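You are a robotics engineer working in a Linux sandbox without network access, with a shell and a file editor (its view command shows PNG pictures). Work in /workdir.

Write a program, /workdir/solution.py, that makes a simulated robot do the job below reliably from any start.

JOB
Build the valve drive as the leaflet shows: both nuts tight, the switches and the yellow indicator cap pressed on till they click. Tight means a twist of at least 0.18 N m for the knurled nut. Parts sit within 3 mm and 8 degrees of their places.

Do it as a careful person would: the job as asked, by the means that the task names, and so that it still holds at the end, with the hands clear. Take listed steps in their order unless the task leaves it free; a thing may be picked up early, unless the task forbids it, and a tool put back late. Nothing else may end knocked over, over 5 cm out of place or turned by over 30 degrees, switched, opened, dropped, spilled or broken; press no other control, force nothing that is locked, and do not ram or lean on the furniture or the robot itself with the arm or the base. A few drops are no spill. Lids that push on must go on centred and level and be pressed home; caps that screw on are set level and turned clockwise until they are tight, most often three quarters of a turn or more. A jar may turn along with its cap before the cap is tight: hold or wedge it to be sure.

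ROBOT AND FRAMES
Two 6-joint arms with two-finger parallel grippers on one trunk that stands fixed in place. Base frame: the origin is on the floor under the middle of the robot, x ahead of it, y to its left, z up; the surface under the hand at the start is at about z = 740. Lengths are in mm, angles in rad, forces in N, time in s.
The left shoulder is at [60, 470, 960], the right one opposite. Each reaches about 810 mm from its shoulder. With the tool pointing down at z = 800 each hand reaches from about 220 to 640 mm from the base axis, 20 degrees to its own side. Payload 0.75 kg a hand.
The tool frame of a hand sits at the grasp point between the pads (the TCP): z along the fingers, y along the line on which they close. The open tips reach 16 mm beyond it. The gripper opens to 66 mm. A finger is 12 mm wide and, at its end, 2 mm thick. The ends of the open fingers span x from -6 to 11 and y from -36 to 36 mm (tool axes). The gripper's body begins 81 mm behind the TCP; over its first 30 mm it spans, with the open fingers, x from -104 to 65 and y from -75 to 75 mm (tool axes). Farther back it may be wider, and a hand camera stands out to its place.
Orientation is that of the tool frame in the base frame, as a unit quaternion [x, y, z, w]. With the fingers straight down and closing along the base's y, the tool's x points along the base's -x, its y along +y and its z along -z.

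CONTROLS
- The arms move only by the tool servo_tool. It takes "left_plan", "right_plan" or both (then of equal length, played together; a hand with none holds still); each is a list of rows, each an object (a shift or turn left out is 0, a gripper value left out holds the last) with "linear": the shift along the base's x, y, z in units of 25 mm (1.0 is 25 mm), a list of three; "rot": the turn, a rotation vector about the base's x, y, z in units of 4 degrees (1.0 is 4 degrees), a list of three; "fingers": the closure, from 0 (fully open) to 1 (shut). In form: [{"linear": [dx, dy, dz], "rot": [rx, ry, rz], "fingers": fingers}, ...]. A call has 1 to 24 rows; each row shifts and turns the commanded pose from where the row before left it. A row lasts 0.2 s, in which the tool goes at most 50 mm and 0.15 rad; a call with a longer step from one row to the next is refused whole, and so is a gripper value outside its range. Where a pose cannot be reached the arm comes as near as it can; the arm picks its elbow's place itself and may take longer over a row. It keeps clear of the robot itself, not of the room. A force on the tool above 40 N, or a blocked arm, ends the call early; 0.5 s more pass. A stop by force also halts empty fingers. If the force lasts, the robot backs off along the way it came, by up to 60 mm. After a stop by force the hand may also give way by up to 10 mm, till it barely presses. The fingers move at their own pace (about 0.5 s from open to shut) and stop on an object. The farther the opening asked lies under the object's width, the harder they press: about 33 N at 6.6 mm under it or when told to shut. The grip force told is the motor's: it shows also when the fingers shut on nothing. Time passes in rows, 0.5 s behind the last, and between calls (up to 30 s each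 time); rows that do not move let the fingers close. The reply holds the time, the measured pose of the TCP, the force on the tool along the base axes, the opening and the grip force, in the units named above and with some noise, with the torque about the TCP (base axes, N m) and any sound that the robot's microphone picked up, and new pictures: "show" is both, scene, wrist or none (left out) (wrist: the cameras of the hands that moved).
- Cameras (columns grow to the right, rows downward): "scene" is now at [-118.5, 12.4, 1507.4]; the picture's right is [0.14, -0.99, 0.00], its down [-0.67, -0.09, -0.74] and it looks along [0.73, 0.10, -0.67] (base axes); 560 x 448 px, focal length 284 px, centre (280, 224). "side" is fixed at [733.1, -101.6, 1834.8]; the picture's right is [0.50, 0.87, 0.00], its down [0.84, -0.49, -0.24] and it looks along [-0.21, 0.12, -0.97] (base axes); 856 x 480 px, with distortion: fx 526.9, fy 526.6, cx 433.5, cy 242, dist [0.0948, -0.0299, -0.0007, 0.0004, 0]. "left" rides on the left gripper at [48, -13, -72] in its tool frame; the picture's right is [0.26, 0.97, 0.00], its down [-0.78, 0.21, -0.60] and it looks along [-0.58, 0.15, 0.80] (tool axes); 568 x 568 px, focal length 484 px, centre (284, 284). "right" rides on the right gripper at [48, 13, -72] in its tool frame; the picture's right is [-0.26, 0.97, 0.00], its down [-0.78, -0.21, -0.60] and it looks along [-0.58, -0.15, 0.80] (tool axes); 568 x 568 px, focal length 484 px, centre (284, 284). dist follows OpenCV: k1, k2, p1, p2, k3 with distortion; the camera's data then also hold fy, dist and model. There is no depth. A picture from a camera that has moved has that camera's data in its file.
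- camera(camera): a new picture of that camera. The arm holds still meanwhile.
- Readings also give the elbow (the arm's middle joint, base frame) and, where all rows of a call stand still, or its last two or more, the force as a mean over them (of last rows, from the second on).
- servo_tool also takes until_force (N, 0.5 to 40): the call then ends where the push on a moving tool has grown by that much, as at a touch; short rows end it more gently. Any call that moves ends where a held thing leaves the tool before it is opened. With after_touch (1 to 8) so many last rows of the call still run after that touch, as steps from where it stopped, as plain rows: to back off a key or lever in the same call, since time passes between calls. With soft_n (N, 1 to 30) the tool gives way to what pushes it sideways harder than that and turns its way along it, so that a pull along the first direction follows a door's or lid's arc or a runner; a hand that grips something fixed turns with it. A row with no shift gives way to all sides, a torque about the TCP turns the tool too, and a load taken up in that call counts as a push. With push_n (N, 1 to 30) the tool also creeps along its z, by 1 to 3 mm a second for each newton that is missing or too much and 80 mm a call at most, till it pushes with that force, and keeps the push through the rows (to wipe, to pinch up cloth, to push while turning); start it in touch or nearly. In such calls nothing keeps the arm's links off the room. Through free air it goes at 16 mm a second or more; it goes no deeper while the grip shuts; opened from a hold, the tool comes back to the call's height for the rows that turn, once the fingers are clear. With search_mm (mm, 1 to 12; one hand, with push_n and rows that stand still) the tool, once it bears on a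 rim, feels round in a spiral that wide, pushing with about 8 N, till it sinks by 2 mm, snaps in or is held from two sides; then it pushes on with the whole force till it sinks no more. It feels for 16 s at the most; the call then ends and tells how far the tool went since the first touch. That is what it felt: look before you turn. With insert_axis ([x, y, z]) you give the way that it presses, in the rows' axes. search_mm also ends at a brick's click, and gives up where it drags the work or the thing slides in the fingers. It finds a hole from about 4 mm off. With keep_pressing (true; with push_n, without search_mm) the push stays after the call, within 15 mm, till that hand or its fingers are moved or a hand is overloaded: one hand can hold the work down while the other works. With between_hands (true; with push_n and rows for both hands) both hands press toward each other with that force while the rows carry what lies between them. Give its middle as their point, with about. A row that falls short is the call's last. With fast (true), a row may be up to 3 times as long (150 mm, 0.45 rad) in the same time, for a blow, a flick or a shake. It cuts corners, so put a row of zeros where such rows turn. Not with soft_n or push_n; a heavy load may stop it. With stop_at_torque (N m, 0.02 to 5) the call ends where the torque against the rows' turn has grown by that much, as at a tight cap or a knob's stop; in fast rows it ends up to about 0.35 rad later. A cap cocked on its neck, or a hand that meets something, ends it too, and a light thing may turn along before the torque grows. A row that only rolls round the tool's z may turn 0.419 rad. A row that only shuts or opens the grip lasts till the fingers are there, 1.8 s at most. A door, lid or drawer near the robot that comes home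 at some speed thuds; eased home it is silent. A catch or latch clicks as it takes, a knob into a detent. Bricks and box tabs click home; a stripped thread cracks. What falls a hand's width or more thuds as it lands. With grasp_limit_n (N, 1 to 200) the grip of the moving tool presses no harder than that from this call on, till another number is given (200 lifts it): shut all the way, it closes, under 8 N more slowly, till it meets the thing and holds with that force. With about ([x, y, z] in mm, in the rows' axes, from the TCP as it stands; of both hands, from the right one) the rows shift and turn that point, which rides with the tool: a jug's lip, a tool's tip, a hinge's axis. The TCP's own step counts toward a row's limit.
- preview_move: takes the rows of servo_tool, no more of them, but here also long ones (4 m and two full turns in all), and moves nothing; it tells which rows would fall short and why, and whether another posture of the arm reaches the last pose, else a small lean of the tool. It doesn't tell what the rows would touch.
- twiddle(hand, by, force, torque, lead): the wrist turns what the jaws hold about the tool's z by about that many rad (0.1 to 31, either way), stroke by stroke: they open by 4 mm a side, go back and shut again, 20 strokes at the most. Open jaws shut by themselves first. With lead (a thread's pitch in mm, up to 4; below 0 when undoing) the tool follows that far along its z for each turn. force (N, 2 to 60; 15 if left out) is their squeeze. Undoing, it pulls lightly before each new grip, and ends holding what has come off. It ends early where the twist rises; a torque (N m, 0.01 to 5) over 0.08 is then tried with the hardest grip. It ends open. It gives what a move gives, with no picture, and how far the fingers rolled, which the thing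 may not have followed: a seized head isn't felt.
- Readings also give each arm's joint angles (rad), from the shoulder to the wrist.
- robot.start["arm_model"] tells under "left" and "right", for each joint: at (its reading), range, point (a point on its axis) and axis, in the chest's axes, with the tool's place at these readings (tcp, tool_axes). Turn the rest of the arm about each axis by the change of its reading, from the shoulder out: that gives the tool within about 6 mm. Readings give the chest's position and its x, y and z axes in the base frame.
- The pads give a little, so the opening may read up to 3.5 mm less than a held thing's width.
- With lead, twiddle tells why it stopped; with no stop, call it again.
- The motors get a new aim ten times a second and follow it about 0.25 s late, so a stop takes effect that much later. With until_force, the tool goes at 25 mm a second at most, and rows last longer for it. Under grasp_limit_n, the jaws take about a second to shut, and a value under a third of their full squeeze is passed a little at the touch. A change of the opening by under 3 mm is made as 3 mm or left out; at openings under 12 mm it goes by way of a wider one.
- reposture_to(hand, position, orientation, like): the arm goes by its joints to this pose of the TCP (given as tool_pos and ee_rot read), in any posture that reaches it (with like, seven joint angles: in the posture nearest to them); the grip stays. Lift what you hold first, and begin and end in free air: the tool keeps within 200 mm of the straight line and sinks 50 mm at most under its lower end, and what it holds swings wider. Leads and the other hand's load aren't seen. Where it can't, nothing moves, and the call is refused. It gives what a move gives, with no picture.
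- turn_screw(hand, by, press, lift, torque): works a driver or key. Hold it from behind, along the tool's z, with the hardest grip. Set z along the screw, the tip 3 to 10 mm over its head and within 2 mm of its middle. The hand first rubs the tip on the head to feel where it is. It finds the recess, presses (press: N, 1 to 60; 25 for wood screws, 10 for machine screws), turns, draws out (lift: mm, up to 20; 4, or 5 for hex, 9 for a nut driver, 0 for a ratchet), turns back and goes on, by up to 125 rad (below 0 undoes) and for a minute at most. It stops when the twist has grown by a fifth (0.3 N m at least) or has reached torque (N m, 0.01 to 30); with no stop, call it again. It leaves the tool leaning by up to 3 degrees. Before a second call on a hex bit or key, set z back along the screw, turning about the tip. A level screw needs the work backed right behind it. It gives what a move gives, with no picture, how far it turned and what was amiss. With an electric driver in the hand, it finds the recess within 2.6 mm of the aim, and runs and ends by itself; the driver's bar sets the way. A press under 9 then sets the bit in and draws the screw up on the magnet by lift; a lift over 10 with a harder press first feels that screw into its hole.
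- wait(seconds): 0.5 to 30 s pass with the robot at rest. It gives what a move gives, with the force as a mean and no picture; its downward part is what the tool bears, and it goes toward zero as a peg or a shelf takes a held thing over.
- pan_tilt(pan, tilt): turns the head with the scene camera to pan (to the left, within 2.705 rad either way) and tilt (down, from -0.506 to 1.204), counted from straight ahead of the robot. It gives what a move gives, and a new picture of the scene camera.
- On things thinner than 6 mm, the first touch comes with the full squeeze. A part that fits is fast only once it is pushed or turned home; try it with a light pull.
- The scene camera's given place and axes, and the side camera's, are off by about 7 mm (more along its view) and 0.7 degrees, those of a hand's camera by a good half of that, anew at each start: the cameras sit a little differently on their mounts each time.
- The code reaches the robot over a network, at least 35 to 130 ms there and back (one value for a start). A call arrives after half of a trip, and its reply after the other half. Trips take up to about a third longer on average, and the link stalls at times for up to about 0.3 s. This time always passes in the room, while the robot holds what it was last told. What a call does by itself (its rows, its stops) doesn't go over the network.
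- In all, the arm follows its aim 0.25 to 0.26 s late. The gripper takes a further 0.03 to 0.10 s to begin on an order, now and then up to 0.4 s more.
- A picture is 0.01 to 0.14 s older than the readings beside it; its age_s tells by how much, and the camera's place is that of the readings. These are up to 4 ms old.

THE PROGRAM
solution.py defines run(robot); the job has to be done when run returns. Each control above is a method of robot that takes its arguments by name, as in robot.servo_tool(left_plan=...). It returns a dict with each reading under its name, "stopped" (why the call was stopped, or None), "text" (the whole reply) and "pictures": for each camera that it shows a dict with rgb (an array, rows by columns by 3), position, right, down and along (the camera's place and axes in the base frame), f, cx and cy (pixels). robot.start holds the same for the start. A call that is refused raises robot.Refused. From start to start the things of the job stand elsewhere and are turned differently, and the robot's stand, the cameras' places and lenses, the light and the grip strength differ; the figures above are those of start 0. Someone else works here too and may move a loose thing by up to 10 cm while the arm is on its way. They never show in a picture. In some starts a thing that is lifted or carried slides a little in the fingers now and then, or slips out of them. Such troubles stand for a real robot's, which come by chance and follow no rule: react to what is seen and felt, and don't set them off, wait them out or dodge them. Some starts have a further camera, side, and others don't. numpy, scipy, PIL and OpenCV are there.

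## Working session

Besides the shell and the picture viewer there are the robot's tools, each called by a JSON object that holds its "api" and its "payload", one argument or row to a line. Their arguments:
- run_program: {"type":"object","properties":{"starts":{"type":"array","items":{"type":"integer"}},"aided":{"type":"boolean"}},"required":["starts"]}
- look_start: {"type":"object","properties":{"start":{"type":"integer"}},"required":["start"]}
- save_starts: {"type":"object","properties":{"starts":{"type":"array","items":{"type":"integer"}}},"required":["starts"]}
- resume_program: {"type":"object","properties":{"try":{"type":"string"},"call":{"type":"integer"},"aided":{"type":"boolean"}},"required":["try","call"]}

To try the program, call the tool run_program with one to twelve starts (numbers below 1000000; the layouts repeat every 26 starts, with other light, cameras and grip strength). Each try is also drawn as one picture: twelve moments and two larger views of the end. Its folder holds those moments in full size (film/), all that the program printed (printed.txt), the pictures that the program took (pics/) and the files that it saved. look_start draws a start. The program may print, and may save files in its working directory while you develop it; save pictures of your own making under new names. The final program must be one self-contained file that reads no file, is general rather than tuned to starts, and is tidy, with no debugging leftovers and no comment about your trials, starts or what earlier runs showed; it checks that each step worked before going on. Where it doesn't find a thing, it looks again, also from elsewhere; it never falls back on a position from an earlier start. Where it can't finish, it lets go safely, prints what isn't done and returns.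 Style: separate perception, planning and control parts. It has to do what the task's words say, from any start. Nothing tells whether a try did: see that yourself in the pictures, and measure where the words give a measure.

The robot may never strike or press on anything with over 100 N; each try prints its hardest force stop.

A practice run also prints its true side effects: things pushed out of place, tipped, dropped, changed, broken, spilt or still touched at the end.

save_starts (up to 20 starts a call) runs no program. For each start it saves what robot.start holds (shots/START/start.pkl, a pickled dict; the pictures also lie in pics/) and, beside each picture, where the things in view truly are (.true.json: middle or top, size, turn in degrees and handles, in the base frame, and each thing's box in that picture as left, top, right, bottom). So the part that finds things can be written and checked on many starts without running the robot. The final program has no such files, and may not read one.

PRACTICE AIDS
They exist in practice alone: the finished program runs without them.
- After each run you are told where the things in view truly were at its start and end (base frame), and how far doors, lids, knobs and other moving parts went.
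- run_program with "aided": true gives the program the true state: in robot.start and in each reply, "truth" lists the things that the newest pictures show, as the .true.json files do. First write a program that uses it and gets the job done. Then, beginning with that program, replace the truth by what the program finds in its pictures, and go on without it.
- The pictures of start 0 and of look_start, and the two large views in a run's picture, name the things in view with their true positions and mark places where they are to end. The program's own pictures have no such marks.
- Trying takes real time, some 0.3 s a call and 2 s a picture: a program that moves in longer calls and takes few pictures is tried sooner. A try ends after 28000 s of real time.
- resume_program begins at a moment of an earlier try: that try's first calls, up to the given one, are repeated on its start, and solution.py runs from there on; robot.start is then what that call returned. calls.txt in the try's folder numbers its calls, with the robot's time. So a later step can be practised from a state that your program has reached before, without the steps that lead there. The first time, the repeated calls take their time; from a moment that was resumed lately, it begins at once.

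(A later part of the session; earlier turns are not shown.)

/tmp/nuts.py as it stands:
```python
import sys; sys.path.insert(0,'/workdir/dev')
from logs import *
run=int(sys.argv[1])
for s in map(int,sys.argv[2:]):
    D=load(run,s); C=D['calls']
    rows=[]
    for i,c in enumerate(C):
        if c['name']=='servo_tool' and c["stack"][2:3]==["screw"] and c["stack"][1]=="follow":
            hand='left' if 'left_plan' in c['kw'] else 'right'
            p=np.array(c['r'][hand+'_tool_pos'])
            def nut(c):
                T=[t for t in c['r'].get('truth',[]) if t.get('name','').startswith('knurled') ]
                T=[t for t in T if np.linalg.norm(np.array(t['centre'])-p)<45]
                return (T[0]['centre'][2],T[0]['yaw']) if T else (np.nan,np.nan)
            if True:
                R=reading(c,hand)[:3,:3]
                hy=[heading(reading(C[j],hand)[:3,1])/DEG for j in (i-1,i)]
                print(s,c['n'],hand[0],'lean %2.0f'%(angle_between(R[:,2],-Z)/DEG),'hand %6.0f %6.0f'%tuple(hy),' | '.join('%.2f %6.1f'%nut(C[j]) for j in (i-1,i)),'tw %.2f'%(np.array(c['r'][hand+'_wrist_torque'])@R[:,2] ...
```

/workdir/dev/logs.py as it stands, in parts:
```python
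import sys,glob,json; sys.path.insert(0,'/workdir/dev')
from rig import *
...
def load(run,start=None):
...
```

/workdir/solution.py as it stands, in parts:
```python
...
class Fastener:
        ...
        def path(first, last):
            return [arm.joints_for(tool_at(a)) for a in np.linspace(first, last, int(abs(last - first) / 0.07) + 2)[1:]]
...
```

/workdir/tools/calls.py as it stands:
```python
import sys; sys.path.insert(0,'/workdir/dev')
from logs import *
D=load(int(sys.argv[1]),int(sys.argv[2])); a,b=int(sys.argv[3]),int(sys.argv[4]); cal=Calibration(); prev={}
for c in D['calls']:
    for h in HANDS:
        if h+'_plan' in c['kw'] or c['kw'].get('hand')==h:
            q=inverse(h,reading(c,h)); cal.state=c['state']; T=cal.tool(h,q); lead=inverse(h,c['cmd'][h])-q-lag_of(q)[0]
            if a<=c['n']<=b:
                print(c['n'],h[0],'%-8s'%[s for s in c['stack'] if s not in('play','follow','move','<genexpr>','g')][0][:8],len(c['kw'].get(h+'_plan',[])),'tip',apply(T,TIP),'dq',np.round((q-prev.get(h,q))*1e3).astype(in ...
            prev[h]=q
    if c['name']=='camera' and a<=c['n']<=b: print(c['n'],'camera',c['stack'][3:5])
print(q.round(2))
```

{"api": "run_program", "payload": {
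  "starts": [252,278,212,222,230,251],
  "aided": true
}}

```text
start 252: the program ran to its end; ended at 1406 s after 870 calls; force stops 0; side effects: none; picture: runs/039_start252/film.png
truly, at the start (base frame, mm): valve drive casting middle [577.0, 10.0, 788.0], turned 14.0 degrees; drive motor middle [480.0, 406.0, 754.0], turned 35.0 degrees; small gear middle [668.0, 399.0, 747.0], turned 17.0 degrees; medium gear middle [479.0, 157.0, 752.0], turned -97.0 degrees; large gear middle [557.0, 280.0, 752.0], turned -176.0 degrees; output wheel middle [674.0, 205.0, 774.0], turned -176.0 degrees; top plate middle [618.0, -442.0, 756.0], turned -83.0 degrees; spacer sleeve middle [623.0, 158.0, 771.0], turned 90.0 degrees; switch cam middle [528.0, -280.0, 749.0], turned -15.0 degrees; spacer sleeve middle [609.0, 324.0, 771.0], turned 77.0 degrees; switch cam middle [573.0, -272.0, 749.0], turned 34.0 degrees; knurled nut middle [496.0, -405.0, 752.0], turned -117.0 degrees; limit switch middle [438.0, -420.0, 746.0], turned 73.0 degrees; knurled nut middle [476.0, -262.0, 752.0], turned 43.0 degrees; limit switch middle [494.0, -368.0, 751.0], turned -91.0 degrees; indicator cap middle [530.0, -342.0, 752.0], turned -106.0 degrees
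truly, at the end (base frame, mm): valve drive casting middle [569.0, 21.0, 788.0], turned 9.0 degrees; drive motor middle [516.0, 12.0, 778.0], turned -156.0 degrees; small gear middle [536.0, 16.0, 793.0], turned -34.0 degrees; medium gear middle [560.0, 19.0, 800.0], turned 163.0 degrees; large gear middle [586.0, 24.0, 807.0], turned 118.0 degrees; output wheel middle [616.0, 28.0, 817.0], turned 133.0 degrees; top plate middle [569.0, 20.0, 822.0], turned 9.0 degrees; spacer sleeve middle [475.0, 5.0, 790.0], turned 68.0 degrees; switch cam middle [529.0, -280.0, 749.0], turned -15.0 degrees; spacer sleeve middle [664.0, 36.0, 790.0], turned -51.0 degrees; switch cam middle [573.0, -272.0, 749.0], turned 34.0 degrees; knurled nut middle [664.0, 36.0, 828.0], turned 93.0 degrees; limit switch middle [438.0, -420.0, 746.0], turned 73.0 degrees; knurled nut middle [474.0, 6.0, 828.0], turned 58.0 degrees; limit switch middle [494.0, -368.0, 751.0], turned -91.0 degrees; indicator cap middle [530.0, -342.0, 752.0], turned -106.0 degrees
lean 16 span 45 base -0.02: 0.28/0 0.24/0 0.09/0 0.01/0 0.01/0 0.05/0 0.32/0 0.50/0 0.47/1 0.45/1
lean 60 span 20 base -0.10: -0.04/0 -0.12/0 0.05/0 0.39/0 0.42/0 0.34/0 0.10/0 0.47/0 0.24/0 0.28/0
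fitted 10 setbacks 3 1406s cpu 85 MB 241

start 278: the program ran to its end; ended at 1376 s after 798 calls; force stops 0; side effects: none; picture: runs/039_start278/film.png
truly, at the start (base frame, mm): valve drive casting middle [577.0, 10.0, 788.0], turned 14.0 degrees; drive motor middle [480.0, 406.0, 754.0], turned 35.0 degrees; small gear middle [668.0, 399.0, 747.0], turned 17.0 degrees; medium gear middle [479.0, 157.0, 752.0], turned -97.0 degrees; large gear middle [557.0, 280.0, 752.0], turned -176.0 degrees; output wheel middle [674.0, 205.0, 774.0], turned -176.0 degrees; top plate middle [618.0, -442.0, 756.0], turned -83.0 degrees; spacer sleeve middle [623.0, 158.0, 771.0], turned 90.0 degrees; switch cam middle [528.0, -280.0, 749.0], turned -15.0 degrees; spacer sleeve middle [609.0, 324.0, 771.0], turned 77.0 degrees; switch cam middle [573.0, -272.0, 749.0], turned 34.0 degrees; knurled nut middle [496.0, -405.0, 752.0], turned -117.0 degrees; limit switch middle [438.0, -420.0, 746.0], turned 73.0 degrees; knurled nut middle [476.0, -262.0, 752.0], turned 43.0 degrees; limit switch middle [494.0, -368.0, 751.0], turned -91.0 degrees; indicator cap middle [530.0, -342.0, 752.0], turned -106.0 degrees
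truly, at the end (base frame, mm): valve drive casting middle [573.0, 16.0, 788.0], turned 13.0 degrees; drive motor middle [520.0, 3.0, 778.0], turned -152.0 degrees; small gear middle [540.0, 8.0, 793.0], turned -34.0 degrees; medium gear middle [564.0, 14.0, 800.0], turned 174.0 degrees; large gear middle [590.0, 20.0, 807.0], turned 95.0 degrees; output wheel middle [619.0, 26.0, 817.0], turned 143.0 degrees; top plate middle [574.0, 16.0, 822.0], turned 13.0 degrees; spacer sleeve middle [480.0, -5.0, 790.0], turned 68.0 degrees; switch cam middle [528.0, -280.0, 749.0], turned -15.0 degrees; spacer sleeve middle [667.0, 37.0, 790.0], turned -47.0 degrees; switch cam middle [573.0, -272.0, 749.0], turned 34.0 degrees; knurled nut middle [667.0, 38.0, 828.0], turned 93.0 degrees; limit switch middle [438.0, -420.0, 746.0], turned 73.0 degrees; knurled nut middle [480.0, -6.0, 828.0], turned 64.0 degrees; limit switch middle [494.0, -368.0, 751.0], turned -91.0 degrees; indicator cap middle [530.0, -342.0, 752.0], turned -106.0 degrees
lean 20 span 45 base -0.01: 0.37/0 0.28/0 0.21/0 0.17/0 0.06/0 -0.06/0 -0.04/0 0.30/0 0.55/1 0.45/1
lean 60 span 21 base 0.09: -0.16/0 -0.16/0 -0.08/0 -0.08/0 -0.00/0 0.24/0 0.07/0 -0.12/0 0.00/0 0.01/0
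fitted 10 setbacks 0 1376s cpu 78 MB 238

start 212: the program ran to its end; ended at 1194 s after 739 calls; force stops 0; side effects: none; picture: runs/039_start212/film.png
truly, at the start (base frame, mm): valve drive casting middle [540.0, -11.0, 788.0], turned 14.0 degrees; drive motor middle [633.0, 415.0, 754.0], turned -20.0 degrees; small gear middle [670.0, 172.0, 747.0], turned -6.0 degrees; medium gear middle [476.0, 208.0, 752.0], turned 133.0 degrees; large gear middle [447.0, 413.0, 747.0], turned -145.0 degrees; output wheel middle [582.0, 202.0, 779.0], turned -157.0 degrees; top plate middle [650.0, -417.0, 758.0], turned -112.0 degrees; spacer sleeve middle [528.0, 298.0, 771.0], turned 151.0 degrees; switch cam middle [518.0, -240.0, 749.0], turned 46.0 degrees; spacer sleeve middle [573.0, 338.0, 771.0], turned 157.0 degrees; switch cam middle [578.0, -320.0, 749.0], turned -128.0 degrees; knurled nut middle [622.0, -247.0, 752.0], turned 119.0 degrees; limit switch middle [515.0, -444.0, 746.0], turned -69.0 degrees; knurled nut middle [472.0, -388.0, 753.0], turned -101.0 degrees; limit switch middle [514.0, -370.0, 751.0], turned -40.0 degrees; indicator cap middle [692.0, -259.0, 747.0], turned -3.0 degrees
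truly, at the end (base frame, mm): valve drive casting middle [538.0, -12.0, 788.0], turned 15.0 degrees; drive motor middle [485.0, -25.0, 778.0], turned 67.0 degrees; small gear middle [505.0, -20.0, 793.0], turned -41.0 degrees; medium gear middle [528.0, -14.0, 800.0], turned 151.0 degrees; large gear middle [554.0, -7.0, 807.0], turned 130.0 degrees; output wheel middle [583.0, 0.0, 817.0], turned 158.0 degrees; top plate middle [538.0, -12.0, 822.0], turned 15.0 degrees; spacer sleeve middle [446.0, -36.0, 790.0], turned 97.0 degrees; switch cam middle [517.0, -240.0, 749.0], turned 46.0 degrees; spacer sleeve middle [631.0, 13.0, 790.0], turned 32.0 degrees; switch cam middle [578.0, -321.0, 749.0], turned -128.0 degrees; knurled nut middle [445.0, -36.0, 828.0], turned 130.0 degrees; limit switch middle [515.0, -444.0, 746.0], turned -69.0 degrees; knurled nut middle [631.0, 13.0, 828.0], turned 140.0 degrees; limit switch middle [514.0, -370.0, 751.0], turned -41.0 degrees; indicator cap middle [692.0, -259.0, 747.0], turned -3.0 degrees
lean 16 span 45 base -0.00: 0.17/0 0.36/1 0.34/1 0.34/2 0.32/2 0.32/2 0.13/2 0.20/2 0.27/2 0.37/2
lean 52 span 30 base -0.11: 0.05/0 0.03/0 0.18/0 0.12/0 -0.07/0 -0.08/0 0.25/0 0.53/1 0.28/1 0.37/1
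fitted 10 setbacks 3 1194s cpu 108 MB 237

start 222: the program ran to its end; ended at 957 s after 571 calls; force stops 0; side effects: none; picture: runs/039_start222/film.png
truly, at the start (base frame, mm): valve drive casting middle [560.0, 94.0, 788.0], turned -4.0 degrees; drive motor middle [527.0, 425.0, 759.0], turned 120.0 degrees; small gear middle [476.0, 407.0, 752.0], turned -114.0 degrees; medium gear middle [527.0, 262.0, 752.0], turned 143.0 degrees; large gear middle [543.0, 330.0, 752.0], turned -75.0 degrees; output wheel middle [626.0, 270.0, 779.0], turned 97.0 degrees; top plate middle [660.0, -170.0, 760.0], turned -109.0 degrees; spacer sleeve middle [481.0, 348.0, 771.0], turned 64.0 degrees; switch cam middle [446.0, -201.0, 744.0], turned 171.0 degrees; spacer sleeve middle [611.0, 376.0, 771.0], turned 119.0 degrees; switch cam middle [552.0, -153.0, 749.0], turned -50.0 degrees; knurled nut middle [536.0, -207.0, 752.0], turned 41.0 degrees; limit switch middle [489.0, -202.0, 751.0], turned 57.0 degrees; knurled nut middle [485.0, -351.0, 747.0], turned 36.0 degrees; limit switch middle [567.0, -283.0, 751.0], turned 128.0 degrees; indicator cap middle [575.0, -352.0, 747.0], turned 124.0 degrees
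truly, at the end (base frame, mm): valve drive casting middle [559.0, 97.0, 788.0], turned -2.0 degrees; drive motor middle [503.0, 99.0, 778.0], turned -138.0 degrees; small gear middle [525.0, 98.0, 793.0], turned -141.0 degrees; medium gear middle [549.0, 97.0, 800.0], turned 122.0 degrees; large gear middle [576.0, 96.0, 807.0], turned -117.0 degrees; output wheel middle [605.0, 95.0, 817.0], turned 63.0 degrees; top plate middle [558.0, 97.0, 822.0], turned -3.0 degrees; spacer sleeve middle [462.0, 101.0, 790.0], turned -27.0 degrees; switch cam middle [446.0, -201.0, 744.0], turned 171.0 degrees; spacer sleeve middle [655.0, 93.0, 790.0], turned -170.0 degrees; switch cam middle [552.0, -153.0, 749.0], turned -50.0 degrees; knurled nut middle [463.0, 101.0, 828.0], turned -31.0 degrees; limit switch middle [489.0, -202.0, 751.0], turned 57.0 degrees; knurled nut middle [655.0, 93.0, 828.0], turned -139.0 degrees; limit switch middle [567.0, -283.0, 751.0], turned 128.0 degrees; indicator cap middle [575.0, -352.0, 747.0], turned 124.0 degrees
lean 0 span 300 base 0.03: 0.32/1 0.22/1 0.13/1 0.07/1 -0.01/1 0.28/1 0.56/1 0.48/2 0.39/3 0.28/3
lean 36 span 30 base -0.05: 0.08/-1 0.04/-1 -0.11/-1 -0.03/-1 0.18/-1 0.40/0 0.51/0 0.50/1 0.32/1 0.42/1
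fitted 10 setbacks 7 957s cpu 99 MB 237

start 230: the program ran to its end; ended at 868 s after 510 calls; force stops 0; side effects: none; picture: runs/039_start230/film.png
truly, at the start (base frame, mm): valve drive casting middle [516.0, -49.0, 788.0], turned 20.0 degrees; drive motor middle [464.0, 246.0, 759.0], turned 122.0 degrees; small gear middle [602.0, 254.0, 752.0], turned 87.0 degrees; medium gear middle [512.0, 187.0, 752.0], turned 65.0 degrees; large gear middle [549.0, 403.0, 747.0], turned 158.0 degrees; output wheel middle [452.0, 412.0, 774.0], turned 96.0 degrees; top plate middle [611.0, -350.0, 760.0], turned 90.0 degrees; spacer sleeve middle [610.0, 412.0, 766.0], turned -120.0 degrees; switch cam middle [489.0, -355.0, 749.0], turned 106.0 degrees; spacer sleeve middle [556.0, 299.0, 771.0], turned -71.0 degrees; switch cam middle [446.0, -190.0, 744.0], turned -32.0 degrees; knurled nut middle [618.0, -212.0, 752.0], turned 109.0 degrees; limit switch middle [447.0, -247.0, 746.0], turned 94.0 degrees; knurled nut middle [683.0, -320.0, 747.0], turned 95.0 degrees; limit switch middle [556.0, -453.0, 746.0], turned -121.0 degrees; indicator cap middle [521.0, -308.0, 752.0], turned -14.0 degrees
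truly, at the end (base frame, mm): valve drive casting middle [516.0, -46.0, 788.0], turned 21.0 degrees; drive motor middle [464.0, -66.0, 778.0], turned 99.0 degrees; small gear middle [484.0, -58.0, 793.0], turned 3.0 degrees; medium gear middle [506.0, -50.0, 800.0], turned -16.0 degrees; large gear middle [532.0, -40.0, 807.0], turned 46.0 degrees; output wheel middle [560.0, -30.0, 817.0], turned -6.0 degrees; top plate middle [516.0, -47.0, 822.0], turned 20.0 degrees; spacer sleeve middle [606.0, -13.0, 790.0], turned 105.0 degrees; switch cam middle [488.0, -355.0, 749.0], turned 106.0 degrees; spacer sleeve middle [426.0, -80.0, 790.0], turned -149.0 degrees; switch cam middle [446.0, -190.0, 744.0], turned -32.0 degrees; knurled nut middle [426.0, -80.0, 828.0], turned 102.0 degrees; limit switch middle [447.0, -247.0, 746.0], turned 94.0 degrees; knurled nut middle [606.0, -12.0, 828.0], turned 111.0 degrees; limit switch middle [556.0, -453.0, 746.0], turned -121.0 degrees; indicator cap middle [520.0, -308.0, 752.0], turned -14.0 degrees
lean 0 span 300 base 0.03: 0.31/1 0.25/1 0.13/1 0.02/1 0.12/1 0.43/1 0.53/2 0.47/2 0.36/2 0.28/2
lean 52 span 32 base -0.08: -0.05/0 0.05/0 0.35/0 0.64/0 0.51/1 0.40/1 0.55/1 0.47/1 0.31/2 0.39/2
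fitted 10 setbacks 2 868s cpu 67 MB 235

start 251: the program ran to its end; ended at 798 s after 494 calls; force stops 0; side effects: none; picture: runs/039_start251/film.png
truly, at the start (base frame, mm): valve drive casting middle [497.0, 11.0, 788.0], turned -13.0 degrees; drive motor middle [590.0, 461.0, 754.0], turned -116.0 degrees; small gear middle [548.0, 381.0, 752.0], turned 5.0 degrees; medium gear middle [445.0, 223.0, 752.0], turned -94.0 degrees; large gear middle [513.0, 274.0, 752.0], turned -94.0 degrees; output wheel middle [639.0, 343.0, 774.0], turned 4.0 degrees; top plate middle [577.0, -250.0, 761.0], turned -90.0 degrees; spacer sleeve middle [558.0, 271.0, 771.0], turned -70.0 degrees; switch cam middle [467.0, -400.0, 744.0], turned 113.0 degrees; spacer sleeve middle [495.0, 352.0, 771.0], turned 120.0 degrees; switch cam middle [506.0, -316.0, 749.0], turned 179.0 degrees; knurled nut middle [397.0, -226.0, 747.0], turned -67.0 degrees; limit switch middle [442.0, -148.0, 751.0], turned 172.0 degrees; knurled nut middle [424.0, -335.0, 753.0], turned -139.0 degrees; limit switch middle [506.0, -403.0, 746.0], turned -107.0 degrees; indicator cap middle [634.0, -291.0, 747.0], turned -154.0 degrees
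truly, at the end (base frame, mm): valve drive casting middle [494.0, 5.0, 788.0], turned -16.0 degrees; drive motor middle [442.0, 20.0, 778.0], turned -132.0 degrees; small gear middle [462.0, 14.0, 793.0], turned -59.0 degrees; medium gear middle [485.0, 8.0, 800.0], turned -133.0 degrees; large gear middle [511.0, 0.0, 807.0], turned -149.0 degrees; output wheel middle [539.0, -8.0, 817.0], turned -53.0 degrees; top plate middle [494.0, 5.0, 822.0], turned -17.0 degrees; spacer sleeve middle [402.0, 31.0, 790.0], turned -27.0 degrees; switch cam middle [467.0, -400.0, 744.0], turned 113.0 degrees; spacer sleeve middle [586.0, -22.0, 790.0], turned 39.0 degrees; switch cam middle [507.0, -315.0, 749.0], turned 179.0 degrees; knurled nut middle [402.0, 32.0, 828.0], turned -45.0 degrees; limit switch middle [443.0, -148.0, 751.0], turned 172.0 degrees; knurled nut middle [587.0, -22.0, 828.0], turned 138.0 degrees; limit switch middle [506.0, -403.0, 746.0], turned -107.0 degrees; indicator cap middle [635.0, -291.0, 747.0], turned -155.0 degrees
lean 0 span 300 base -0.01: 0.28/1 0.25/1 0.07/1 -0.02/1 0.16/1 0.47/1 0.46/1 0.41/2 0.34/2 0.03/2
lean 48 span 36 base 0.03: 0.08/0 0.09/0 0.31/0 0.26/1 0.21/1 0.21/1 0.16/2 0.00/2 -0.03/2 -0.12/2
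fitted 10 setbacks 0 798s cpu 68 MB 254
```

```bash
cd /workdir; cp dev/solution_036.py solution.py; grep -h SETBACK runs/039_*/notes.txt | cut -c1-120; sed -i "s/hy=\[heading(reading(C\[j\],hand)\[:3,1\])\/DEG for j in (i-1,i,i+1)\]/hy=[heading(reading(C[j],hand)[:3,1])\/DEG for j in (i-1,i)]/; s/hand %6.0f %6.0f %6.0f/hand %6.0f %6.0f/; s/for j in (i-1,i,i+1,i+2)))/for j in (i-1,i)),'tw %.2f'%(np.array(c['r'][hand+'_wrist_torque'])@R[:,2]\/R[2,2]),'G' if 'stop_at_torque' in c['kw'] else 'plain',(c['r']['stopped'] or '')[-60:][:0],(c['r']['stopped'] or '')[17:60])/" /tmp/nuts.py; python3 /tmp/nuts.py 39 252 278 212 222 230 251 | awk '$5>30' | cut -c1-150
```

```text
177 282s SETBACK the yellow gear cannot be put on as it is held
217 338s SETBACK the red gear is not where it was
251 390s SETBACK the red gear cannot be put on as it is held
44 73s SETBACK the motor is not where it was
357 580s SETBACK the nut slipped out of the fingers
364 594s SETBACK the nut is not where it was
370 609s SETBACK the nut is not where it was
376 625s SETBACK the nut cannot be gripped as planned
380 634s SETBACK the nut cannot be gripped as planned
390 652s SETBACK the nut slipped out of the fingers
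82 128s SETBACK the white gear is not where it was
238 356s SETBACK the nut is not where it was
120 173s SETBACK the red gear cannot be put on as it is held
155 220s SETBACK the red gear cannot be put on as it is held
433 632s SETBACK the fingers did not get round the nut
252 683 l lean 61 hand     46     27 828.00  142.0 | 828.00  126.0 tw 0.13 G  
252 692 l lean 61 hand     46     27 828.00  126.0 | 828.00  107.0 tw 0.11 G  
252 700 l lean 61 hand     46     29 828.00  107.0 | 828.00   97.0 tw -0.28 G  (left hand): the torque grew by the amount 
252 701 l lean 61 hand     29     20 828.00   97.0 | 828.00   96.0 tw 0.81 plain  
252 710 l lean 61 hand     46     27 828.00   96.0 | 828.00   96.0 tw 0.35 G  
252 718 l lean 61 hand     46     27 828.00   96.0 | 828.00   96.0 tw -0.18 G  (left hand): the torque grew by the amount 
252 719 l lean 61 hand     27     20 828.00   96.0 | 828.00   96.0 tw 0.99 plain  
252 728 l lean 61 hand     46     27 828.00   95.0 | 828.00   95.0 tw 0.16 G  
252 736 l lean 61 hand     46     27 828.00   95.0 | 828.00   95.0 tw 0.11 G  
252 744 l lean 61 hand     46     27 828.00   95.0 | 828.00   95.0 tw 0.33 G  
252 754 l lean 61 hand     46     27 828.00   95.0 | 828.00   95.0 tw 0.34 G  
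252 762 l lean 61 hand     46     27 828.00   95.0 | 828.00   95.0 tw 0.31 G  
252 770 l lean 61 hand     46     27 828.00   95.0 | 828.00   95.0 tw 0.14 G  
252 778 l lean 61 hand     46     27 828.00   95.0 | 828.00   95.0 tw 0.25 G  
252 786 l lean 61 hand     46     27 828.00   95.0 | 828.00   94.0 tw 0.08 G  
252 796 l lean 61 hand     46     27 828.00   94.0 | 828.00   94.0 tw 0.22 G  
252 805 l lean 61 hand     46     27 828.00   94.0 | 828.00   94.0 tw 0.22 G  
252 813 l lean 61 hand     46     27 828.00   94.0 | 828.00   94.0 tw 0.16 G  
252 821 l lean 61 hand     46     26 828.00   94.0 | 828.00   94.0 tw 0.08 G  
252 830 l lean 61 hand     46     27 828.00   94.0 | 828.00   94.0 tw 0.37 G  
252 838 l lean 61 hand     46     19 828.00   94.0 | 828.00   94.0 tw 0.98 plain  
252 846 l lean 61 hand     46     19 828.00   94.0 | 828.00   93.0 tw 1.00 plain  
278 611 l lean 61 hand     49     28 828.00  107.0 | 828.00   95.0 tw 0.44 G  
278 619 l lean 61 hand     50     28 828.00   95.0 | 828.00   95.0 tw 0.31 G  
278 628 l lean 61 hand     49     28 828.00   95.0 | 828.00   95.0 tw 0.12 G  
278 636 l lean 61 hand     50     28 828.00   95.0 | 828.00   95.0 tw 0.37 G  
278 646 l lean 61 hand     49     28 828.00   95.0 | 828.00   95.0 tw 0.39 G  
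278 656 l lean 61 hand     49     28 828.00   95.0 | 828.00   95.0 tw 0.39 G  
278 664 l lean 61 hand     49     28 828.00   95.0 | 828.00   95.0 tw 0.12 G  
278 672 l lean 61 hand     49     28 828.00   95.0 | 828.00   95.0 tw 0.23 G  
278 680 l lean 61 hand     50     28 828.00   95.0 | 828.00   94.0 tw 0.21 G  
278 688 l lean 61 hand     49     28 828.00   94.0 | 828.00   94.0 tw 0.16 G  
278 696 l lean 61 hand     49     28 828.00   94.0 | 828.00   94.0 tw 0.15 G  
278 704 l lean 61 hand     50     28 828.00   94.0 | 828.00   94.0 tw 0.32 G  
278 712 l lean 61 hand     49     28 828.00   94.0 | 828.00   94.0 tw 0.17 G  
278 721 l lean 61 hand     49     28 828.00   94.0 | 828.00   94.0 tw 0.32 G  
278 730 l lean 61 hand     50     28 828.00   94.0 | 828.00   94.0 tw 0.30 G  
278 739 l lean 61 hand     49     28 828.00   94.0 | 828.00   94.0 tw 0.18 G  
278 747 l lean 61 hand     49     28 828.00   94.0 | 828.00   94.0 tw 0.10 G  
278 757 l lean 61 hand     49     28 828.00   94.0 | 828.00   94.0 tw 0.27 G  
278 766 l lean 61 hand     49     20 828.00   94.0 | 828.00   93.0 tw 0.78 plain  
278 774 l lean 61 hand     49     20 828.00   93.0 | 828.00   93.0 tw 0.80 plain  
212 691 l lean 53 hand     46     25 828.00  160.0 | 828.00  144.0 tw 0.02 G  (left hand): the torque grew by the amount 
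212 692 l lean 53 hand     25      9 828.00  144.0 | 828.00  141.0 tw 0.70 plain  
212 702 l lean 53 hand     46     26 828.00  141.0 | 828.00  141.0 tw -0.05 G  (left hand): the torque grew by the amount 
212 703 l lean 53 hand     26      8 828.00  141.0 | 828.00  141.0 tw 0.44 plain  
212 713 l lean 53 hand     46      8 828.00  141.0 | 828.00  141.0 tw 0.68 plain  
222 518 l lean 34 hand     77     66 828.00 -120.0 | 828.00 -131.0 tw 0.11 G  (left hand): the torque grew by the amount 
222 519 l lean 33 hand     66     35 828.00 -131.0 | 828.00 -133.0 tw 1.06 plain  
222 530 l lean 33 hand     77     64 828.00 -133.0 | 828.00 -133.0 tw -0.08 G  (left hand): the torque grew by the amount 
222 531 l lean 34 hand     64     31 828.00 -133.0 | 828.00 -134.0 tw 0.15 plain  
222 542 l lean 32 hand     77     43 828.00 -133.0 | 828.00 -138.0 tw 0.01 plain   (left hand): the arm was blocked (hand on 
230 451 l lean 51 hand     46     16 828.00  136.0 | 828.00  126.0 tw -0.01 G  
230 459 l lean 53 hand     46     42 828.00  126.0 | 828.00  120.0 tw 0.07 G  (left hand): the torque grew by the amount 
230 460 l lean 51 hand     42      5 828.00  120.0 | 828.00  118.0 tw 0.49 plain  
230 470 l lean 53 hand     47     45 828.00  118.0 | 828.00  116.0 tw -0.05 G  (left hand): the torque grew by the amount 
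230 471 l lean 52 hand     45      4 828.00  116.0 | 828.00  113.0 tw 0.04 plain  (left hand): the held thing left the tool; 
230 485 l lean 51 hand     47      6 828.00  113.0 | 828.00  113.0 tw 0.39 plain  
251 430 r lean 47 hand    173    137 828.00  161.0 | 828.00  150.0 tw -0.08 G  
251 438 r lean 47 hand    173    137 828.00  150.0 | 828.00  144.0 tw 0.04 G  
251 446 r lean 46 hand    172    165 828.00  144.0 | 828.00  143.0 tw -0.11 G  (right hand): the torque grew by the amount
251 447 r lean 47 hand    165    129 828.00  143.0 | 828.00  143.0 tw 0.16 plain  
251 456 r lean 46 hand    172    163 828.00  143.0 | 828.00  142.0 tw -0.04 G  (right hand): the torque grew by the amount
251 457 r lean 48 hand    163    129 828.00  142.0 | 828.00  140.0 tw 0.38 plain  
251 470 r lean 47 hand    171    126 828.00  140.0 | 828.00  140.0 tw 0.41 plain  
```

```bash
cd /workdir; cmp solution.py dev/solution_036.py && echo "solution.py = tidy 036"; python3 - <<'E'
import sys; sys.path.insert(0,'/workdir/dev')
from logs import *
for s in (252,278,212,222,230,251):
    D=load(39,s); C=D['calls']; last=None
    for c in C:
        st=c['r'].get('stopped')
        if st and 'torque grew' not in st: print(s,c['n'],c['stack'][1:4],st[:230])
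        if c['r'].get('heard') and 'click' not in str(c['r']['heard']): print(s,c['n'],'heard',c['r']['heard'])
        T=[(t['centre'][0],t['centre'][1],t['yaw']) for t in c['r'].get('truth',[]) if 'casting' in t['name']]
        if T and (last is None or np.abs(np.subtract(T[0],last)).max()>2.5): print('  ',s,c['n'],T[0],c['stack'][1:4]); last=T[0]
E
python3 tools/calls.py 39 222 536 545 | cut -c1-200; grep -v "casting 0" runs/039_start222/notes.txt | awk '$1>335 && $1<420' | cut -c1-150
```

```text
solution.py = tidy 036
   252 1 (577.0, 10.0, 14.0) ['travel', 'park', 'survey']
   252 360 (573.0, 17.0, 11.0) ['rub', 'roll', 'roll_down']
   252 370 (570.0, 22.0, 9.0) ['rub', 'roll', 'roll_down']
   278 1 (577.0, 10.0, 14.0) ['travel', 'park', 'survey']
   278 195 (576.0, 13.0, 15.0) ['follow', 'move', 'lower']
   278 321 (574.0, 16.0, 13.0) ['rub', 'roll', 'roll_down']
   212 1 (540.0, -11.0, 14.0) ['travel', 'park', 'survey']
   222 1 (560.0, 94.0, -4.0) ['travel', 'park', 'survey']
222 357 ['follow', 'travel', 'set_down'] stopped in row 5 (right hand): the held thing left the tool; the commanded pose is now the measured one
222 390 ['follow', 'move', 'pick'] stopped in row 5 (left hand): the held thing left the tool; the commanded pose is now the measured one
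   222 490 (558.0, 99.0, -1.0) ['rub', 'roll', 'roll_down']
222 542 ['follow', 'screw', 'probed'] stopped in row 10 (left hand): the arm was blocked (hand on something outside); the commanded pose is now the measured one
   230 1 (516.0, -49.0, 20.0) ['travel', 'park', 'survey']
230 471 ['follow', 'screw', 'probed'] stopped in row 9 (left hand): the held thing left the tool; the commanded pose is now the measured one
   230 471 (516.0, -46.0, 21.0) ['follow', 'screw', 'probed']
   251 1 (497.0, 11.0, -13.0) ['travel', 'park', 'survey']
   251 415 (496.0, 8.0, -14.0) ['rub', 'roll', 'roll_down']
   251 457 (494.0, 5.0, -16.0) ['follow', 'screw', 'probed']
536 camera ['gauge', 'look_at']
537 l surround 3 tip [655.3  90.6 852.8] dq [  -9   96 -143    9   43  -20] lead [ -1  29 -23   6  11 -10] F [-9  8  1] 30.7  
538 l surround 4 tip [659.7  88.8 825.7] dq [  -2   94 -102    7   19  -13] lead [ -4  32 -35   8   7 -12] F [-13  10   1] 30.7  
539 l settle   1 tip [662.7  85.1 830.1] dq [  0  10 -28   5  -4  -8] lead [-3 13  6  0 -9  0] F [ 5 -4  2] 30.7  
540 l settle   1 tip [661.7  87.1 829.2] dq [ -1  10 -22   5  25  -5] lead [ -4   4  19   1 -11  -1] F [-1  0  1] 30.7  
541 l grip     1 tip [661.8  87.  829. ] dq [  0   6 -13   3   7  -6] lead [ -3  -2  32  -2 -18   5] F [-3  3  1] 24.1  
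542 l screw    10 tip [656.9  87.4 828.8] dq [-105 -122  240  457 -164 -833] lead [   6   -2  -14   -8  -22 -261] F [ 7 -5  2] 24.4 stopped in row 10 (left hand): the arm was blocked (hand on somethin
543 l grip     1 tip [657.9  89.2 829.6] dq [-4 -3  5  5 -2  2] lead [  3  10 -12  -6   2  -4] F [-4  2  0] 30.4  
544 l screw    5 tip [648.   99.9 865.7] dq [  -9 -116  103    7   27   -9] lead [  1 -18   3  -4  -6   4] F [ 17 -11  -3] 30.4  
545 l sync     0 tip [648.3 100.4 865.4] dq [ -1  -4  11   0 -11   0] lead [  2 -14  -8  -4   4   4] F [12 -7  0] 30.4  
[-0.  -0.4  2.1 -0.   1.4 -0.1]
347 564s == nut
347 564s transfer right False lean 0.57 [ 484.7 -357.4  747. ]
351 572s look [ 0.   0.6 -0.5  0.7 -0.8  0. ] 0.77
354 576s closed 24.40 26 [-0.1 -0.8 -1.1  0.   0.   0.2]
356 577s in hand 0.72 [-0.1 -0.4  0.5  0.   0.6  0. ] 24.40
357 580s SETBACK the nut slipped out of the fingers
360 584s casting 4 True 0.77 483.44 [ 0.2 -0.5 -0.3  0.1 -0.1 -0.3]
362 587s transfer right False lean 39.60 [ 520.1 -262.   745.3]
364 594s SETBACK the nut is not where it was
366 599s casting 4 True 0.78 495.87 [-0.2  0.1 -0.2  0.1 -0.  -0. ]
368 602s transfer right False lean 47.84 [ 517.  -261.2  751.8]
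370 609s SETBACK the nut is not where it was
372 614s casting 4 True 0.78 483.40 [ 0.3 -0.1 -0.   0.1 -0.  -0. ]
372 614s transfer left True lean 43.67 [469.2  79.6 824. ]
376 625s look [ 0.4 14.9  4.1 -0.3  0.1  0. ] 0.72
376 625s SETBACK the nut cannot be gripped as planned
378 629s casting 4 True 0.82 394.22 [-1.   1.3  0.2  0.2  0.   0. ]
378 629s transfer left True lean 47.86 [468.6  94.5 828.2]
380 634s look [ 1.8  1.7 -3.1  2.4 -0.1  0. ] 0.75
380 634s SETBACK the nut cannot be gripped as planned
382 638s casting 4 True 0.82 400.98 [ 0.1  0.6  0.1  0.1  0.  -0. ]
382 638s transfer left True lean 41.56 [470.6  96.7 825.1]
384 643s look [-2.8 -1.8  2.  -2.4  0.3  0. ] 0.73
389 650s closed 23.50 26 [ 0.3 -0.2  1.9  0.6  0.2  0.1]
390 652s SETBACK the nut slipped out of the fingers
393 656s casting 4 True 0.82 409.13 [-0.3 -0.2 -0.1  0.   0.   0.1]
397 661s transfer right False lean 39.85 [ 519.2 -269.   744.7]
401 673s look [-1.5  8.4  4.   1.2  0.3  0. ] 0.77
403 675s look [ 0.2 -0.9  2.6 -1.  -0.2  0. ] 0.75
407 680s closed 23.20 25 [ 0.1  0.2  0.2  0.2 -0.   0.3]
409 681s in hand 0.70 [ 0.2 -0.3  0.8  0.3  1.8  0.2] 23.20
412 689s in hand 0.76 [ 0.9  0.  -0.6  0.   0.3  0. ] 23.20
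414 692s down 1.50 [ 0.8 -0.8  0.4 -0.2 -0.1  0.2]
418 696s transfer left True lean 38.64 [397.9  89.2 753.1]
```

```bash
cd /workdir; sed -n 20,125p src/s38_room.py; grep -n "possible\|\.admit(\|\.add(" src/s4*.py src/s5*.py src/s6*.py src/s7*.py | head -30
```

```text
        return apply(self.pose, [0, 0, self.kind.height / 2])

    @property
    def tumbled(self):
        return bool(self.pose[2, 2] < (-0.3 if self.kind is SWITCH else 0.9))

    @property
    def face_down(self):
        return self.kind is TOP_PLATE and self.pose[2, 2] < 0


class Room:
    """The casting with what is fitted to it, the trays, the leaflet and the loose parts."""

    def __init__(self, calibration):
        self.calibration = calibration
        self.assembly = casting_body()
        self.casting_found = False
        self.fitted = []
        self.trays = {}
        self.leaflet = None
        self.edge = None                 # a frame on the bench's near edge, with x into the bench
        self.parts = []
        self.lost = {}                   # by kind, where a part that has gone was last

    def things(self):
        casting = Thing(self.assembly, self.calibration.casting()) if self.casting_found else None
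        return [thing for thing in (casting, self.leaflet, *self.trays.values(), *self.parts) if thing]

    def of_kind(self, kind):
        return [part for part in self.parts if part.kind is kind]

    def missing(self, kind):
        wanted = sum(step.kind is kind and step not in self.fitted for step in STEPS)
        return wanted - len(self.of_kind(kind))

    def note(self, found):
        """Take in a part that was seen, unless a better sighting claims its place or its kind is complete."""
        rivals = [part for part in self.parts if norm(part.middle - found.middle) < (60 if found.kind is TOP_PLATE else 13)
                  and (part.kind is TOP_PLATE) == (found.kind is TOP_PLATE)]
        if not rivals and self.missing(found.kind) <= 0:
            rivals = sorted(self.of_kind(found.kind), key=lambda part: part.quality)[:1] or [found]
        if all(part.quality < found.quality for part in rivals):
            self.parts = [part for part in self.parts if part not in rivals] + [found]

    def has_room_for(self, part):
        """Whether a sighting can be a loose part: it is on the bench, and neither inside anything nor fitted."""
        place = self.on_casting(pose(part.middle))[:3, 3]
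        return (apply(inv(self.edge), part.middle)[0] > -10 and part.middle[2] > BENCH_Z
                and self.leaflet.body.distance(apply(inv(self.leaflet.pose), part.middle)) > 5
                and all(norm(place - step.seat[:3, 3] - step.kind.height / 2 * Z)
                        > (6, 14)[step.kind.colour == part.kind.colour]
                        for step in self.fitted))

    def lose(self, part):
        self.parts.remove(part)
        self.lost[part.kind] = part.middle

    def on_casting(self, T):
        return inv(self.calibration.casting()) @ T

    def is_on_casting(self, T):
        return bool((np.abs(self.on_casting(T)[:2, 3]) < [115, 45]).all())

    def top(self):
        """Height of the assembly as it stands."""
        return float(self.assembly.corners()[:, 2].max())

    def lift(self, part, T, margin):
        """How far a part at pose T has to go straight up to be free; on the casting, with this margin."""
        foot = apply(T, part.corners)[:, 2].min() - BENCH_Z
        return max(self.top() + margin - foot, 12) if self.is_on_casting(T) else 28.0

    def carry_along(self, before):
        """What lies on the casting has moved with it from this pose."""
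        for part in self.parts:
            if self.is_on_casting(part.pose):
                part.pose = self.calibration.casting() @ inv(before) @ part.pose

    def fit(self, step, part):
        """The part has become one with the casting. Teeth and cams may turn, so their edges are not used."""
        self.parts.remove(part)
        self.fitted.append(step)
        self.assembly.add(part.body, step.seat, 0.0 if part.kind.yaw_period else 0.8)

    def floor(self, point):
        """Height of the bench or tray under a point."""
        for tray in self.trays.values():
            if (np.abs(apply(inv(tray.pose), [*point[:2], 0])[:2]) < [103, 117]).all():
                return BENCH_Z + TRAY_FLOOR
        return BENCH_Z

    def ground(self, points):
        """Heights of the bench, or of a tray's floor, rim or rests, under these points."""
        heights = np.zeros(points.shape[:-1])
        for side, tray in self.trays.items():
            cells = np.clip(np.round(apply(inv(tray.pose), points)[..., :2]).astype(int) + 125, 0, 250)
            heights = np.maximum(heights, tray_relief(side)[cells[..., 0], cells[..., 1]])
        return np.where(apply(inv(self.edge), points)[..., 0] < 15, 0, BENCH_Z + heights)

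    def clearance(self, points, *without):
        """Distance of points from everything that stands up from the bench and the trays' floors."""
        flat = points.reshape(-1, 3)
        nearest = np.full(len(flat), FAR)
        x, y, z = np.ascontiguousarray(flat.T)
        for thing in self.things():
```

```bash
cd /workdir; sed -n '/    def take_hold/,/    def pick/p' src/s60_handling.py; sed -n '/    def find_again\|    def search\|    def look_for\|    def refit\|    def seen(/,/^$/p' src/s55_eyes.py; grep -n "    def " src/s55_eyes.py src/s60_handling.py src/s70_building.py; python3 tools/shots.py 39 222 366,372,376,380,384,388 0.6 3
```

```text
    def take_hold(self, part, transfer):
        """Look at the part from behind the grasp and grip it."""
        arm, width = self.eyes.use(transfer.hand), transfer.width
        opening = min(width + 2 * PICK_GAP, FULL_OPENING)
        for _ in range(3):
            planned = transfer.tool(part)
            arm.travel(*self.planner.lookout(arm.hand, planned, opening))
            if not self.eyes.inspect(self.eyes.snap(arm), part):
                self.fail(arm, planned, "the %s is not where it was" % part.kind.name)
            tool = transfer.tool(part)
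            log("look", gap(tool, planned) * [1, 1, 1, 57, 57, 57], part.quality)  # LINK
            if not self.planner.can_grip(arm.hand, tool, width, PICK_GAP, part):
                raise Setback("the %s cannot be gripped as planned" % part.kind.name)
            if norm(gap(tool, planned)[:3]) < 9:
                break
        self.misses += 1
        self.close_on(arm, part, transfer, opening)
        self.picked_at, self.misses = arm.tool, 0
        return arm

    def close_on(self, arm, part, transfer, opening, upward=1.0):
        """Put the fingers round a part that has just been seen, and shut them."""
        tool, width = transfer.tool(part), transfer.width
        arm.move(backed_off(tool, 30, upward), opening=opening)
        if not (arm.move(tool, 12) and arm.settle(tool, side=1.3, height=1.0, turn=1.5 * DEG)):
            off = apply(arm.tool, TIP) - apply(tool, TIP)
            if arm.stopped or off[2] > 2.3 or norm(off[:2]) > 2.8 + part.kind.radius / 50:
                log("at grasp", gap(arm.tool, tool) * [1, 1, 1, 57, 57, 57], arm.force, arm.stopped or "")  # LINK
                arm.move(backed_off(tool, upward=upward))
                self.fail(arm, tool, "the fingers did not get round the %s" % part.kind.name)
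        in_hand = inv(arm.tool) @ part.pose
        arm.grip(0)
        log("closed", arm.opening, width, gap(arm.tool, tool) * [1, 1, 1, 57, 57, 57])  # LINK
        if not width - 4 < arm.opening < width + 0.3:
            arm.grip(opening)
            arm.move(backed_off(tool, upward=upward))
            self.fail(arm, tool, "the fingers did not close on the %s" % part.kind.name)
        arm.held, arm.width, part.fast = part, width, False
        arm.in_hand = arm.gripped = centred(in_hand, inv(transfer.grasp))

    def pick(self, part, transfer):
src/s55_eyes.py:14:    def __init__(self, robot, arms, planner):
src/s55_eyes.py:20:    def use(self, hand):
src/s55_eyes.py:27:    def park(self, arm):
src/s55_eyes.py:31:    def snap(self, arm):
src/s55_eyes.py:39:    def around(self, picture, subject=None):
src/s55_eyes.py:47:    def view(self, hand, target, distance, **wishes):
src/s55_eyes.py:56:    def learn_fingers(self, picture):
src/s55_eyes.py:65:    def learn_casting(self, picture, pushes=(0, 8)):
src/s55_eyes.py:85:    def relocate_casting(self, hand=None):
src/s55_eyes.py:95:    def overview(self, attempt):
src/s55_eyes.py:99:    def find_casting(self, guess):
src/s55_eyes.py:112:    def calibrate(self, hand):
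src/s55_eyes.py:121:    def learn_tray(self, picture, tray):
src/s55_eyes.py:133:    def survey(self):
src/s55_eyes.py:162:    def wanting(self, kinds):
src/s55_eyes.py:166:    def scan(self, side, kinds, centre, fewest, most, turn=0.0, thorough=False):
src/s55_eyes.py:180:    def find(self, kind):
src/s55_eyes.py:196:    def examine(self, part):
src/s55_eyes.py:204:    def inspect(self, picture, part):
src/s55_eyes.py:227:    def check_hold(self, arm, picture):
src/s55_eyes.py:247:    def sight_offered(self, arm, part, shift):
src/s55_eyes.py:256:    def seen_on_casting(self, picture, part, expected):
src/s55_eyes.py:275:    def check_on_casting(self, part, step):
src/s60_handling.py:12:    def __init__(self, eyes):
src/s60_handling.py:19:    def take_hold(self, part, transfer):
src/s60_handling.py:39:    def close_on(self, arm, part, transfer, opening, upward=1.0):
src/s60_handling.py:59:    def pick(self, part, transfer):
src/s60_handling.py:65:    def fail(self, arm, tool, reason):
src/s60_handling.py:69:    def release(self, arm, finger_gap):
src/s60_handling.py:79:    def placement(self, arm, goals, finger_gap):
src/s60_handling.py:82:    def rest_among(self, arm, goals):
src/s60_handling.py:85:    def set_down(self, arm, goals):
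src/s60_handling.py:111:    def turn_over(self, giver):
src/s60_handling.py:137:    def drag(self, part):
src/s60_handling.py:148:    def slide(self, plate):
src/s60_handling.py:164:    def tow(self, plate):
src/s60_handling.py:178:    def hook(self, part):
src/s60_handling.py:199:    def over(self, arm, rest, height):
src/s60_handling.py:203:    def overhead(self, step):
src/s60_handling.py:207:    def height(self, arm):
src/s60_handling.py:210:    def look_down(self, arm):
src/s60_handling.py:216:    def bring_over(self, arm, step):
src/s60_handling.py:229:    def lower(self, arm, rest, height, stride, free=False):
src/s60_handling.py:233:    def thread(self, arm, step, rest, leeway):
src/s60_handling.py:249:    def put_on(self, arm, step):
src/s60_handling.py:280:    def free_hands(self):
src/s70_building.py:11:    def __init__(self, robot):
src/s70_building.py:18:    def candidates(self, step):
src/s70_building.py:27:    def bring(self, step, parts):
src/s70_building.py:53:    def advance(self, step):
src/s70_building.py:71:    def carry_out(self, step):
src/s70_building.py:87:    def withdraw(self):
src/s70_building.py:98:    def build(self):
```

View /tmp/m.png

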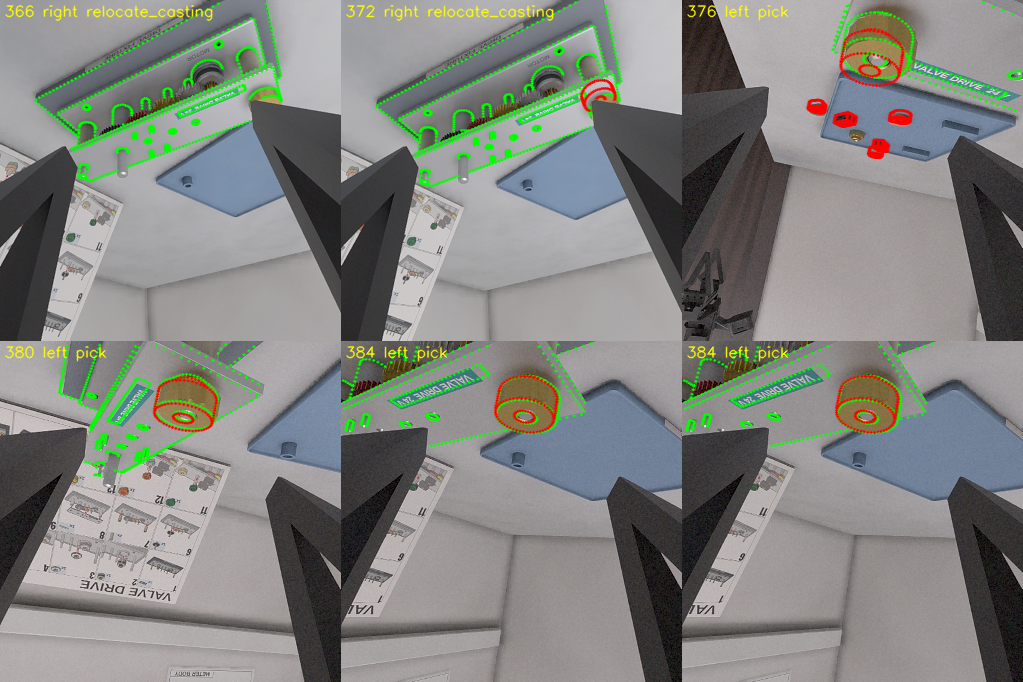

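```bash
cd /workdir; sed -n 160,226p src/s55_eyes.py; grep -n "has_room_for" src/*.py; sed -n 18,52p src/s70_building.py
```

```text
            self.scan(hand, [kind for kind in KINDS if kind.side == hand], room.trays[hand].pose[:3, 3], 3, 6)

    def wanting(self, kinds):
        return [kind for kind in kinds
                if self.room.missing(kind) > 0 or any(part.quality < SURE for part in self.room.of_kind(kind))]

    def scan(self, side, kinds, centre, fewest, most, turn=0.0, thorough=False):
        """Look at the bench round a point till the parts of these kinds are found."""
        tray, taken = self.room.trays[side], 0
        for dx, dy in SCAN_PATTERN:
            if taken >= most or (taken >= fewest and not self.wanting(kinds)):
                break
            target = np.r_[centre[:2], BENCH_Z] + [dx, -SIDE[side] * dy, 0]
            hand = min(HANDS, key=lambda hand: norm(target - SHOULDER[hand]) - 80 * (hand == side))
            picture = self.view(hand, target, 310, turn=turn)
            if picture:
                taken += 1
                self.learn_tray(picture, tray)
                spot_parts(picture, self.room, kinds if taken <= fewest else self.wanting(kinds), self.rng, thorough)

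    def find(self, kind):
        """Look for a part: where it was last, then round its tray, the casting and the other tray."""
        room, last_seen = self.room, self.room.lost.pop(kind, None)
        casting, askance = self.calibration.casting()[:3, 3], 35 * DEG * SIDE[kind.side]
        places = [(kind.side, room.trays[kind.side].pose[:3, 3], 10, 0.0), (kind.side, casting, 5, 0.0),
                  *((side, tray.pose[:3, 3], 5, 0.0) for side, tray in room.trays.items() if side != kind.side),
                  (kind.side, casting, 10, askance), (kind.side, room.trays[kind.side].pose[:3, 3], 10, askance)]
        if last_seen is not None:
            side = min(HANDS, key=lambda side: norm(room.trays[side].pose[:3, 3] - last_seen))
            places[:0] = [(side, last_seen, 5, 0.0), (side, last_seen, 2, askance)]
        wanted = len(room.of_kind(kind)) + (room.missing(kind) > 0)
        for side, centre, most, turn in places:
            if len(room.of_kind(kind)) < wanted:
                self.scan(side, [kind], centre, 1, most, turn, True)
        return len(room.of_kind(kind)) >= wanted

    def examine(self, part):
        """Look at a loose part from above; False if it is not there."""
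        for hand in sorted(HANDS, key=lambda hand: norm(part.middle - SHOULDER[hand])):
            picture = self.view(hand, part.middle, 190 + part.kind.radius)
            if picture:
                return self.inspect(picture, part)
        return True

    def inspect(self, picture, part):
        """Fit a loose part and its neighbours in a close picture; False if it is not there."""
        room, middle = self.room, part.middle
        for tray in room.trays.values():
            if norm(tray.pose[:3, 3] - middle) < 220:
                self.learn_tray(picture, tray)
        for other in sorted(room.parts, key=lambda other: other is not part):
            if other is part or norm(other.middle - middle) < 80 + other.kind.radius:
                view = self.around(picture, other)
                whole = view.shows(apply(inv(picture.camera) @ other.pose, other.corners + 2 * Z)).mean()
                fit = refit(view, room, other, self.rng) if other is part or whole > 0.6 else None
                confirmed = fit and norm(gap(picture.camera @ fit.pose, other.pose)[:3]) < 3
                if fit and fit.agreement > FOUND - 0.11 * confirmed:
                    other.pose = picture.camera @ fit.pose
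                    other.quality = fit.agreement if other is part else max(fit.agreement, other.quality)
                elif other is part or (fit and whole > 0.9 and fit.agreement < 0.35):
                    room.lose(other)
        spot_parts(picture, room, [kind for kind in KINDS if room.missing(kind) > 0 and kind is not part.kind], self.rng)
        if part not in room.parts or part.quality < SURE:
            part.quality += 0.05         # another reading of the picture has to be clearly better
            spot_parts(picture, room, [part.kind], self.rng, True)
        return part in room.parts

src/s38_room.py:65:    def has_room_for(self, part):
src/s42_spotting.py:343:                plausible = whole > (0.8 if kind is SWITCH else 0.6) and room.has_room_for(part)
    def candidates(self, step):
        """The parts that could serve for the step, the nearest to its seat first."""
        room, kind = self.room, step.kind
        if kind in room.lost or not room.of_kind(kind):
            self.eyes.find(kind)
        if not room.of_kind(kind):
            raise Setback("the %s was not found" % kind.name)
        return sorted(room.of_kind(kind), key=lambda part: norm(room.on_casting(part.pose)[:3, 3] - step.seat[:3, 3]))

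    def bring(self, step, parts):
        """Move one of the parts onto the step's seat, or to where a better grasp can be had."""
        if self.handler.misses >= 3 and self.handler.drag(parts[0]):
            return
        for part in parts:
            transfer = self.planner.transfer(part, self.room.calibration.casting() @ step.rest)
            if transfer:
                break
        else:
            if self.handler.drag(parts[0]):
                return
            self.room.lose(parts[0])
            raise Setback("no hand can bring the %s to its seat" % step.kind.name)
        log("transfer", transfer.hand, transfer.seated, "lean", angle_between(transfer.tool(part)[:3, 2], -Z) / DEG, part.middle)  # LINK
        arm = self.handler.pick(part, transfer)
        if transfer.goal is None:
            self.handler.turn_over(arm)
        elif not transfer.seated:
            self.handler.set_down(arm, [transfer.goal])
        else:
            self.handler.put_on(arm, step)
            if part.kind in PRESSED:
                self.fastener.press_held(arm)
            self.handler.release(arm, RELEASE_GAP)
            part.pose = self.room.calibration.casting() @ (step.seat if part.fast else step.rest)
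```

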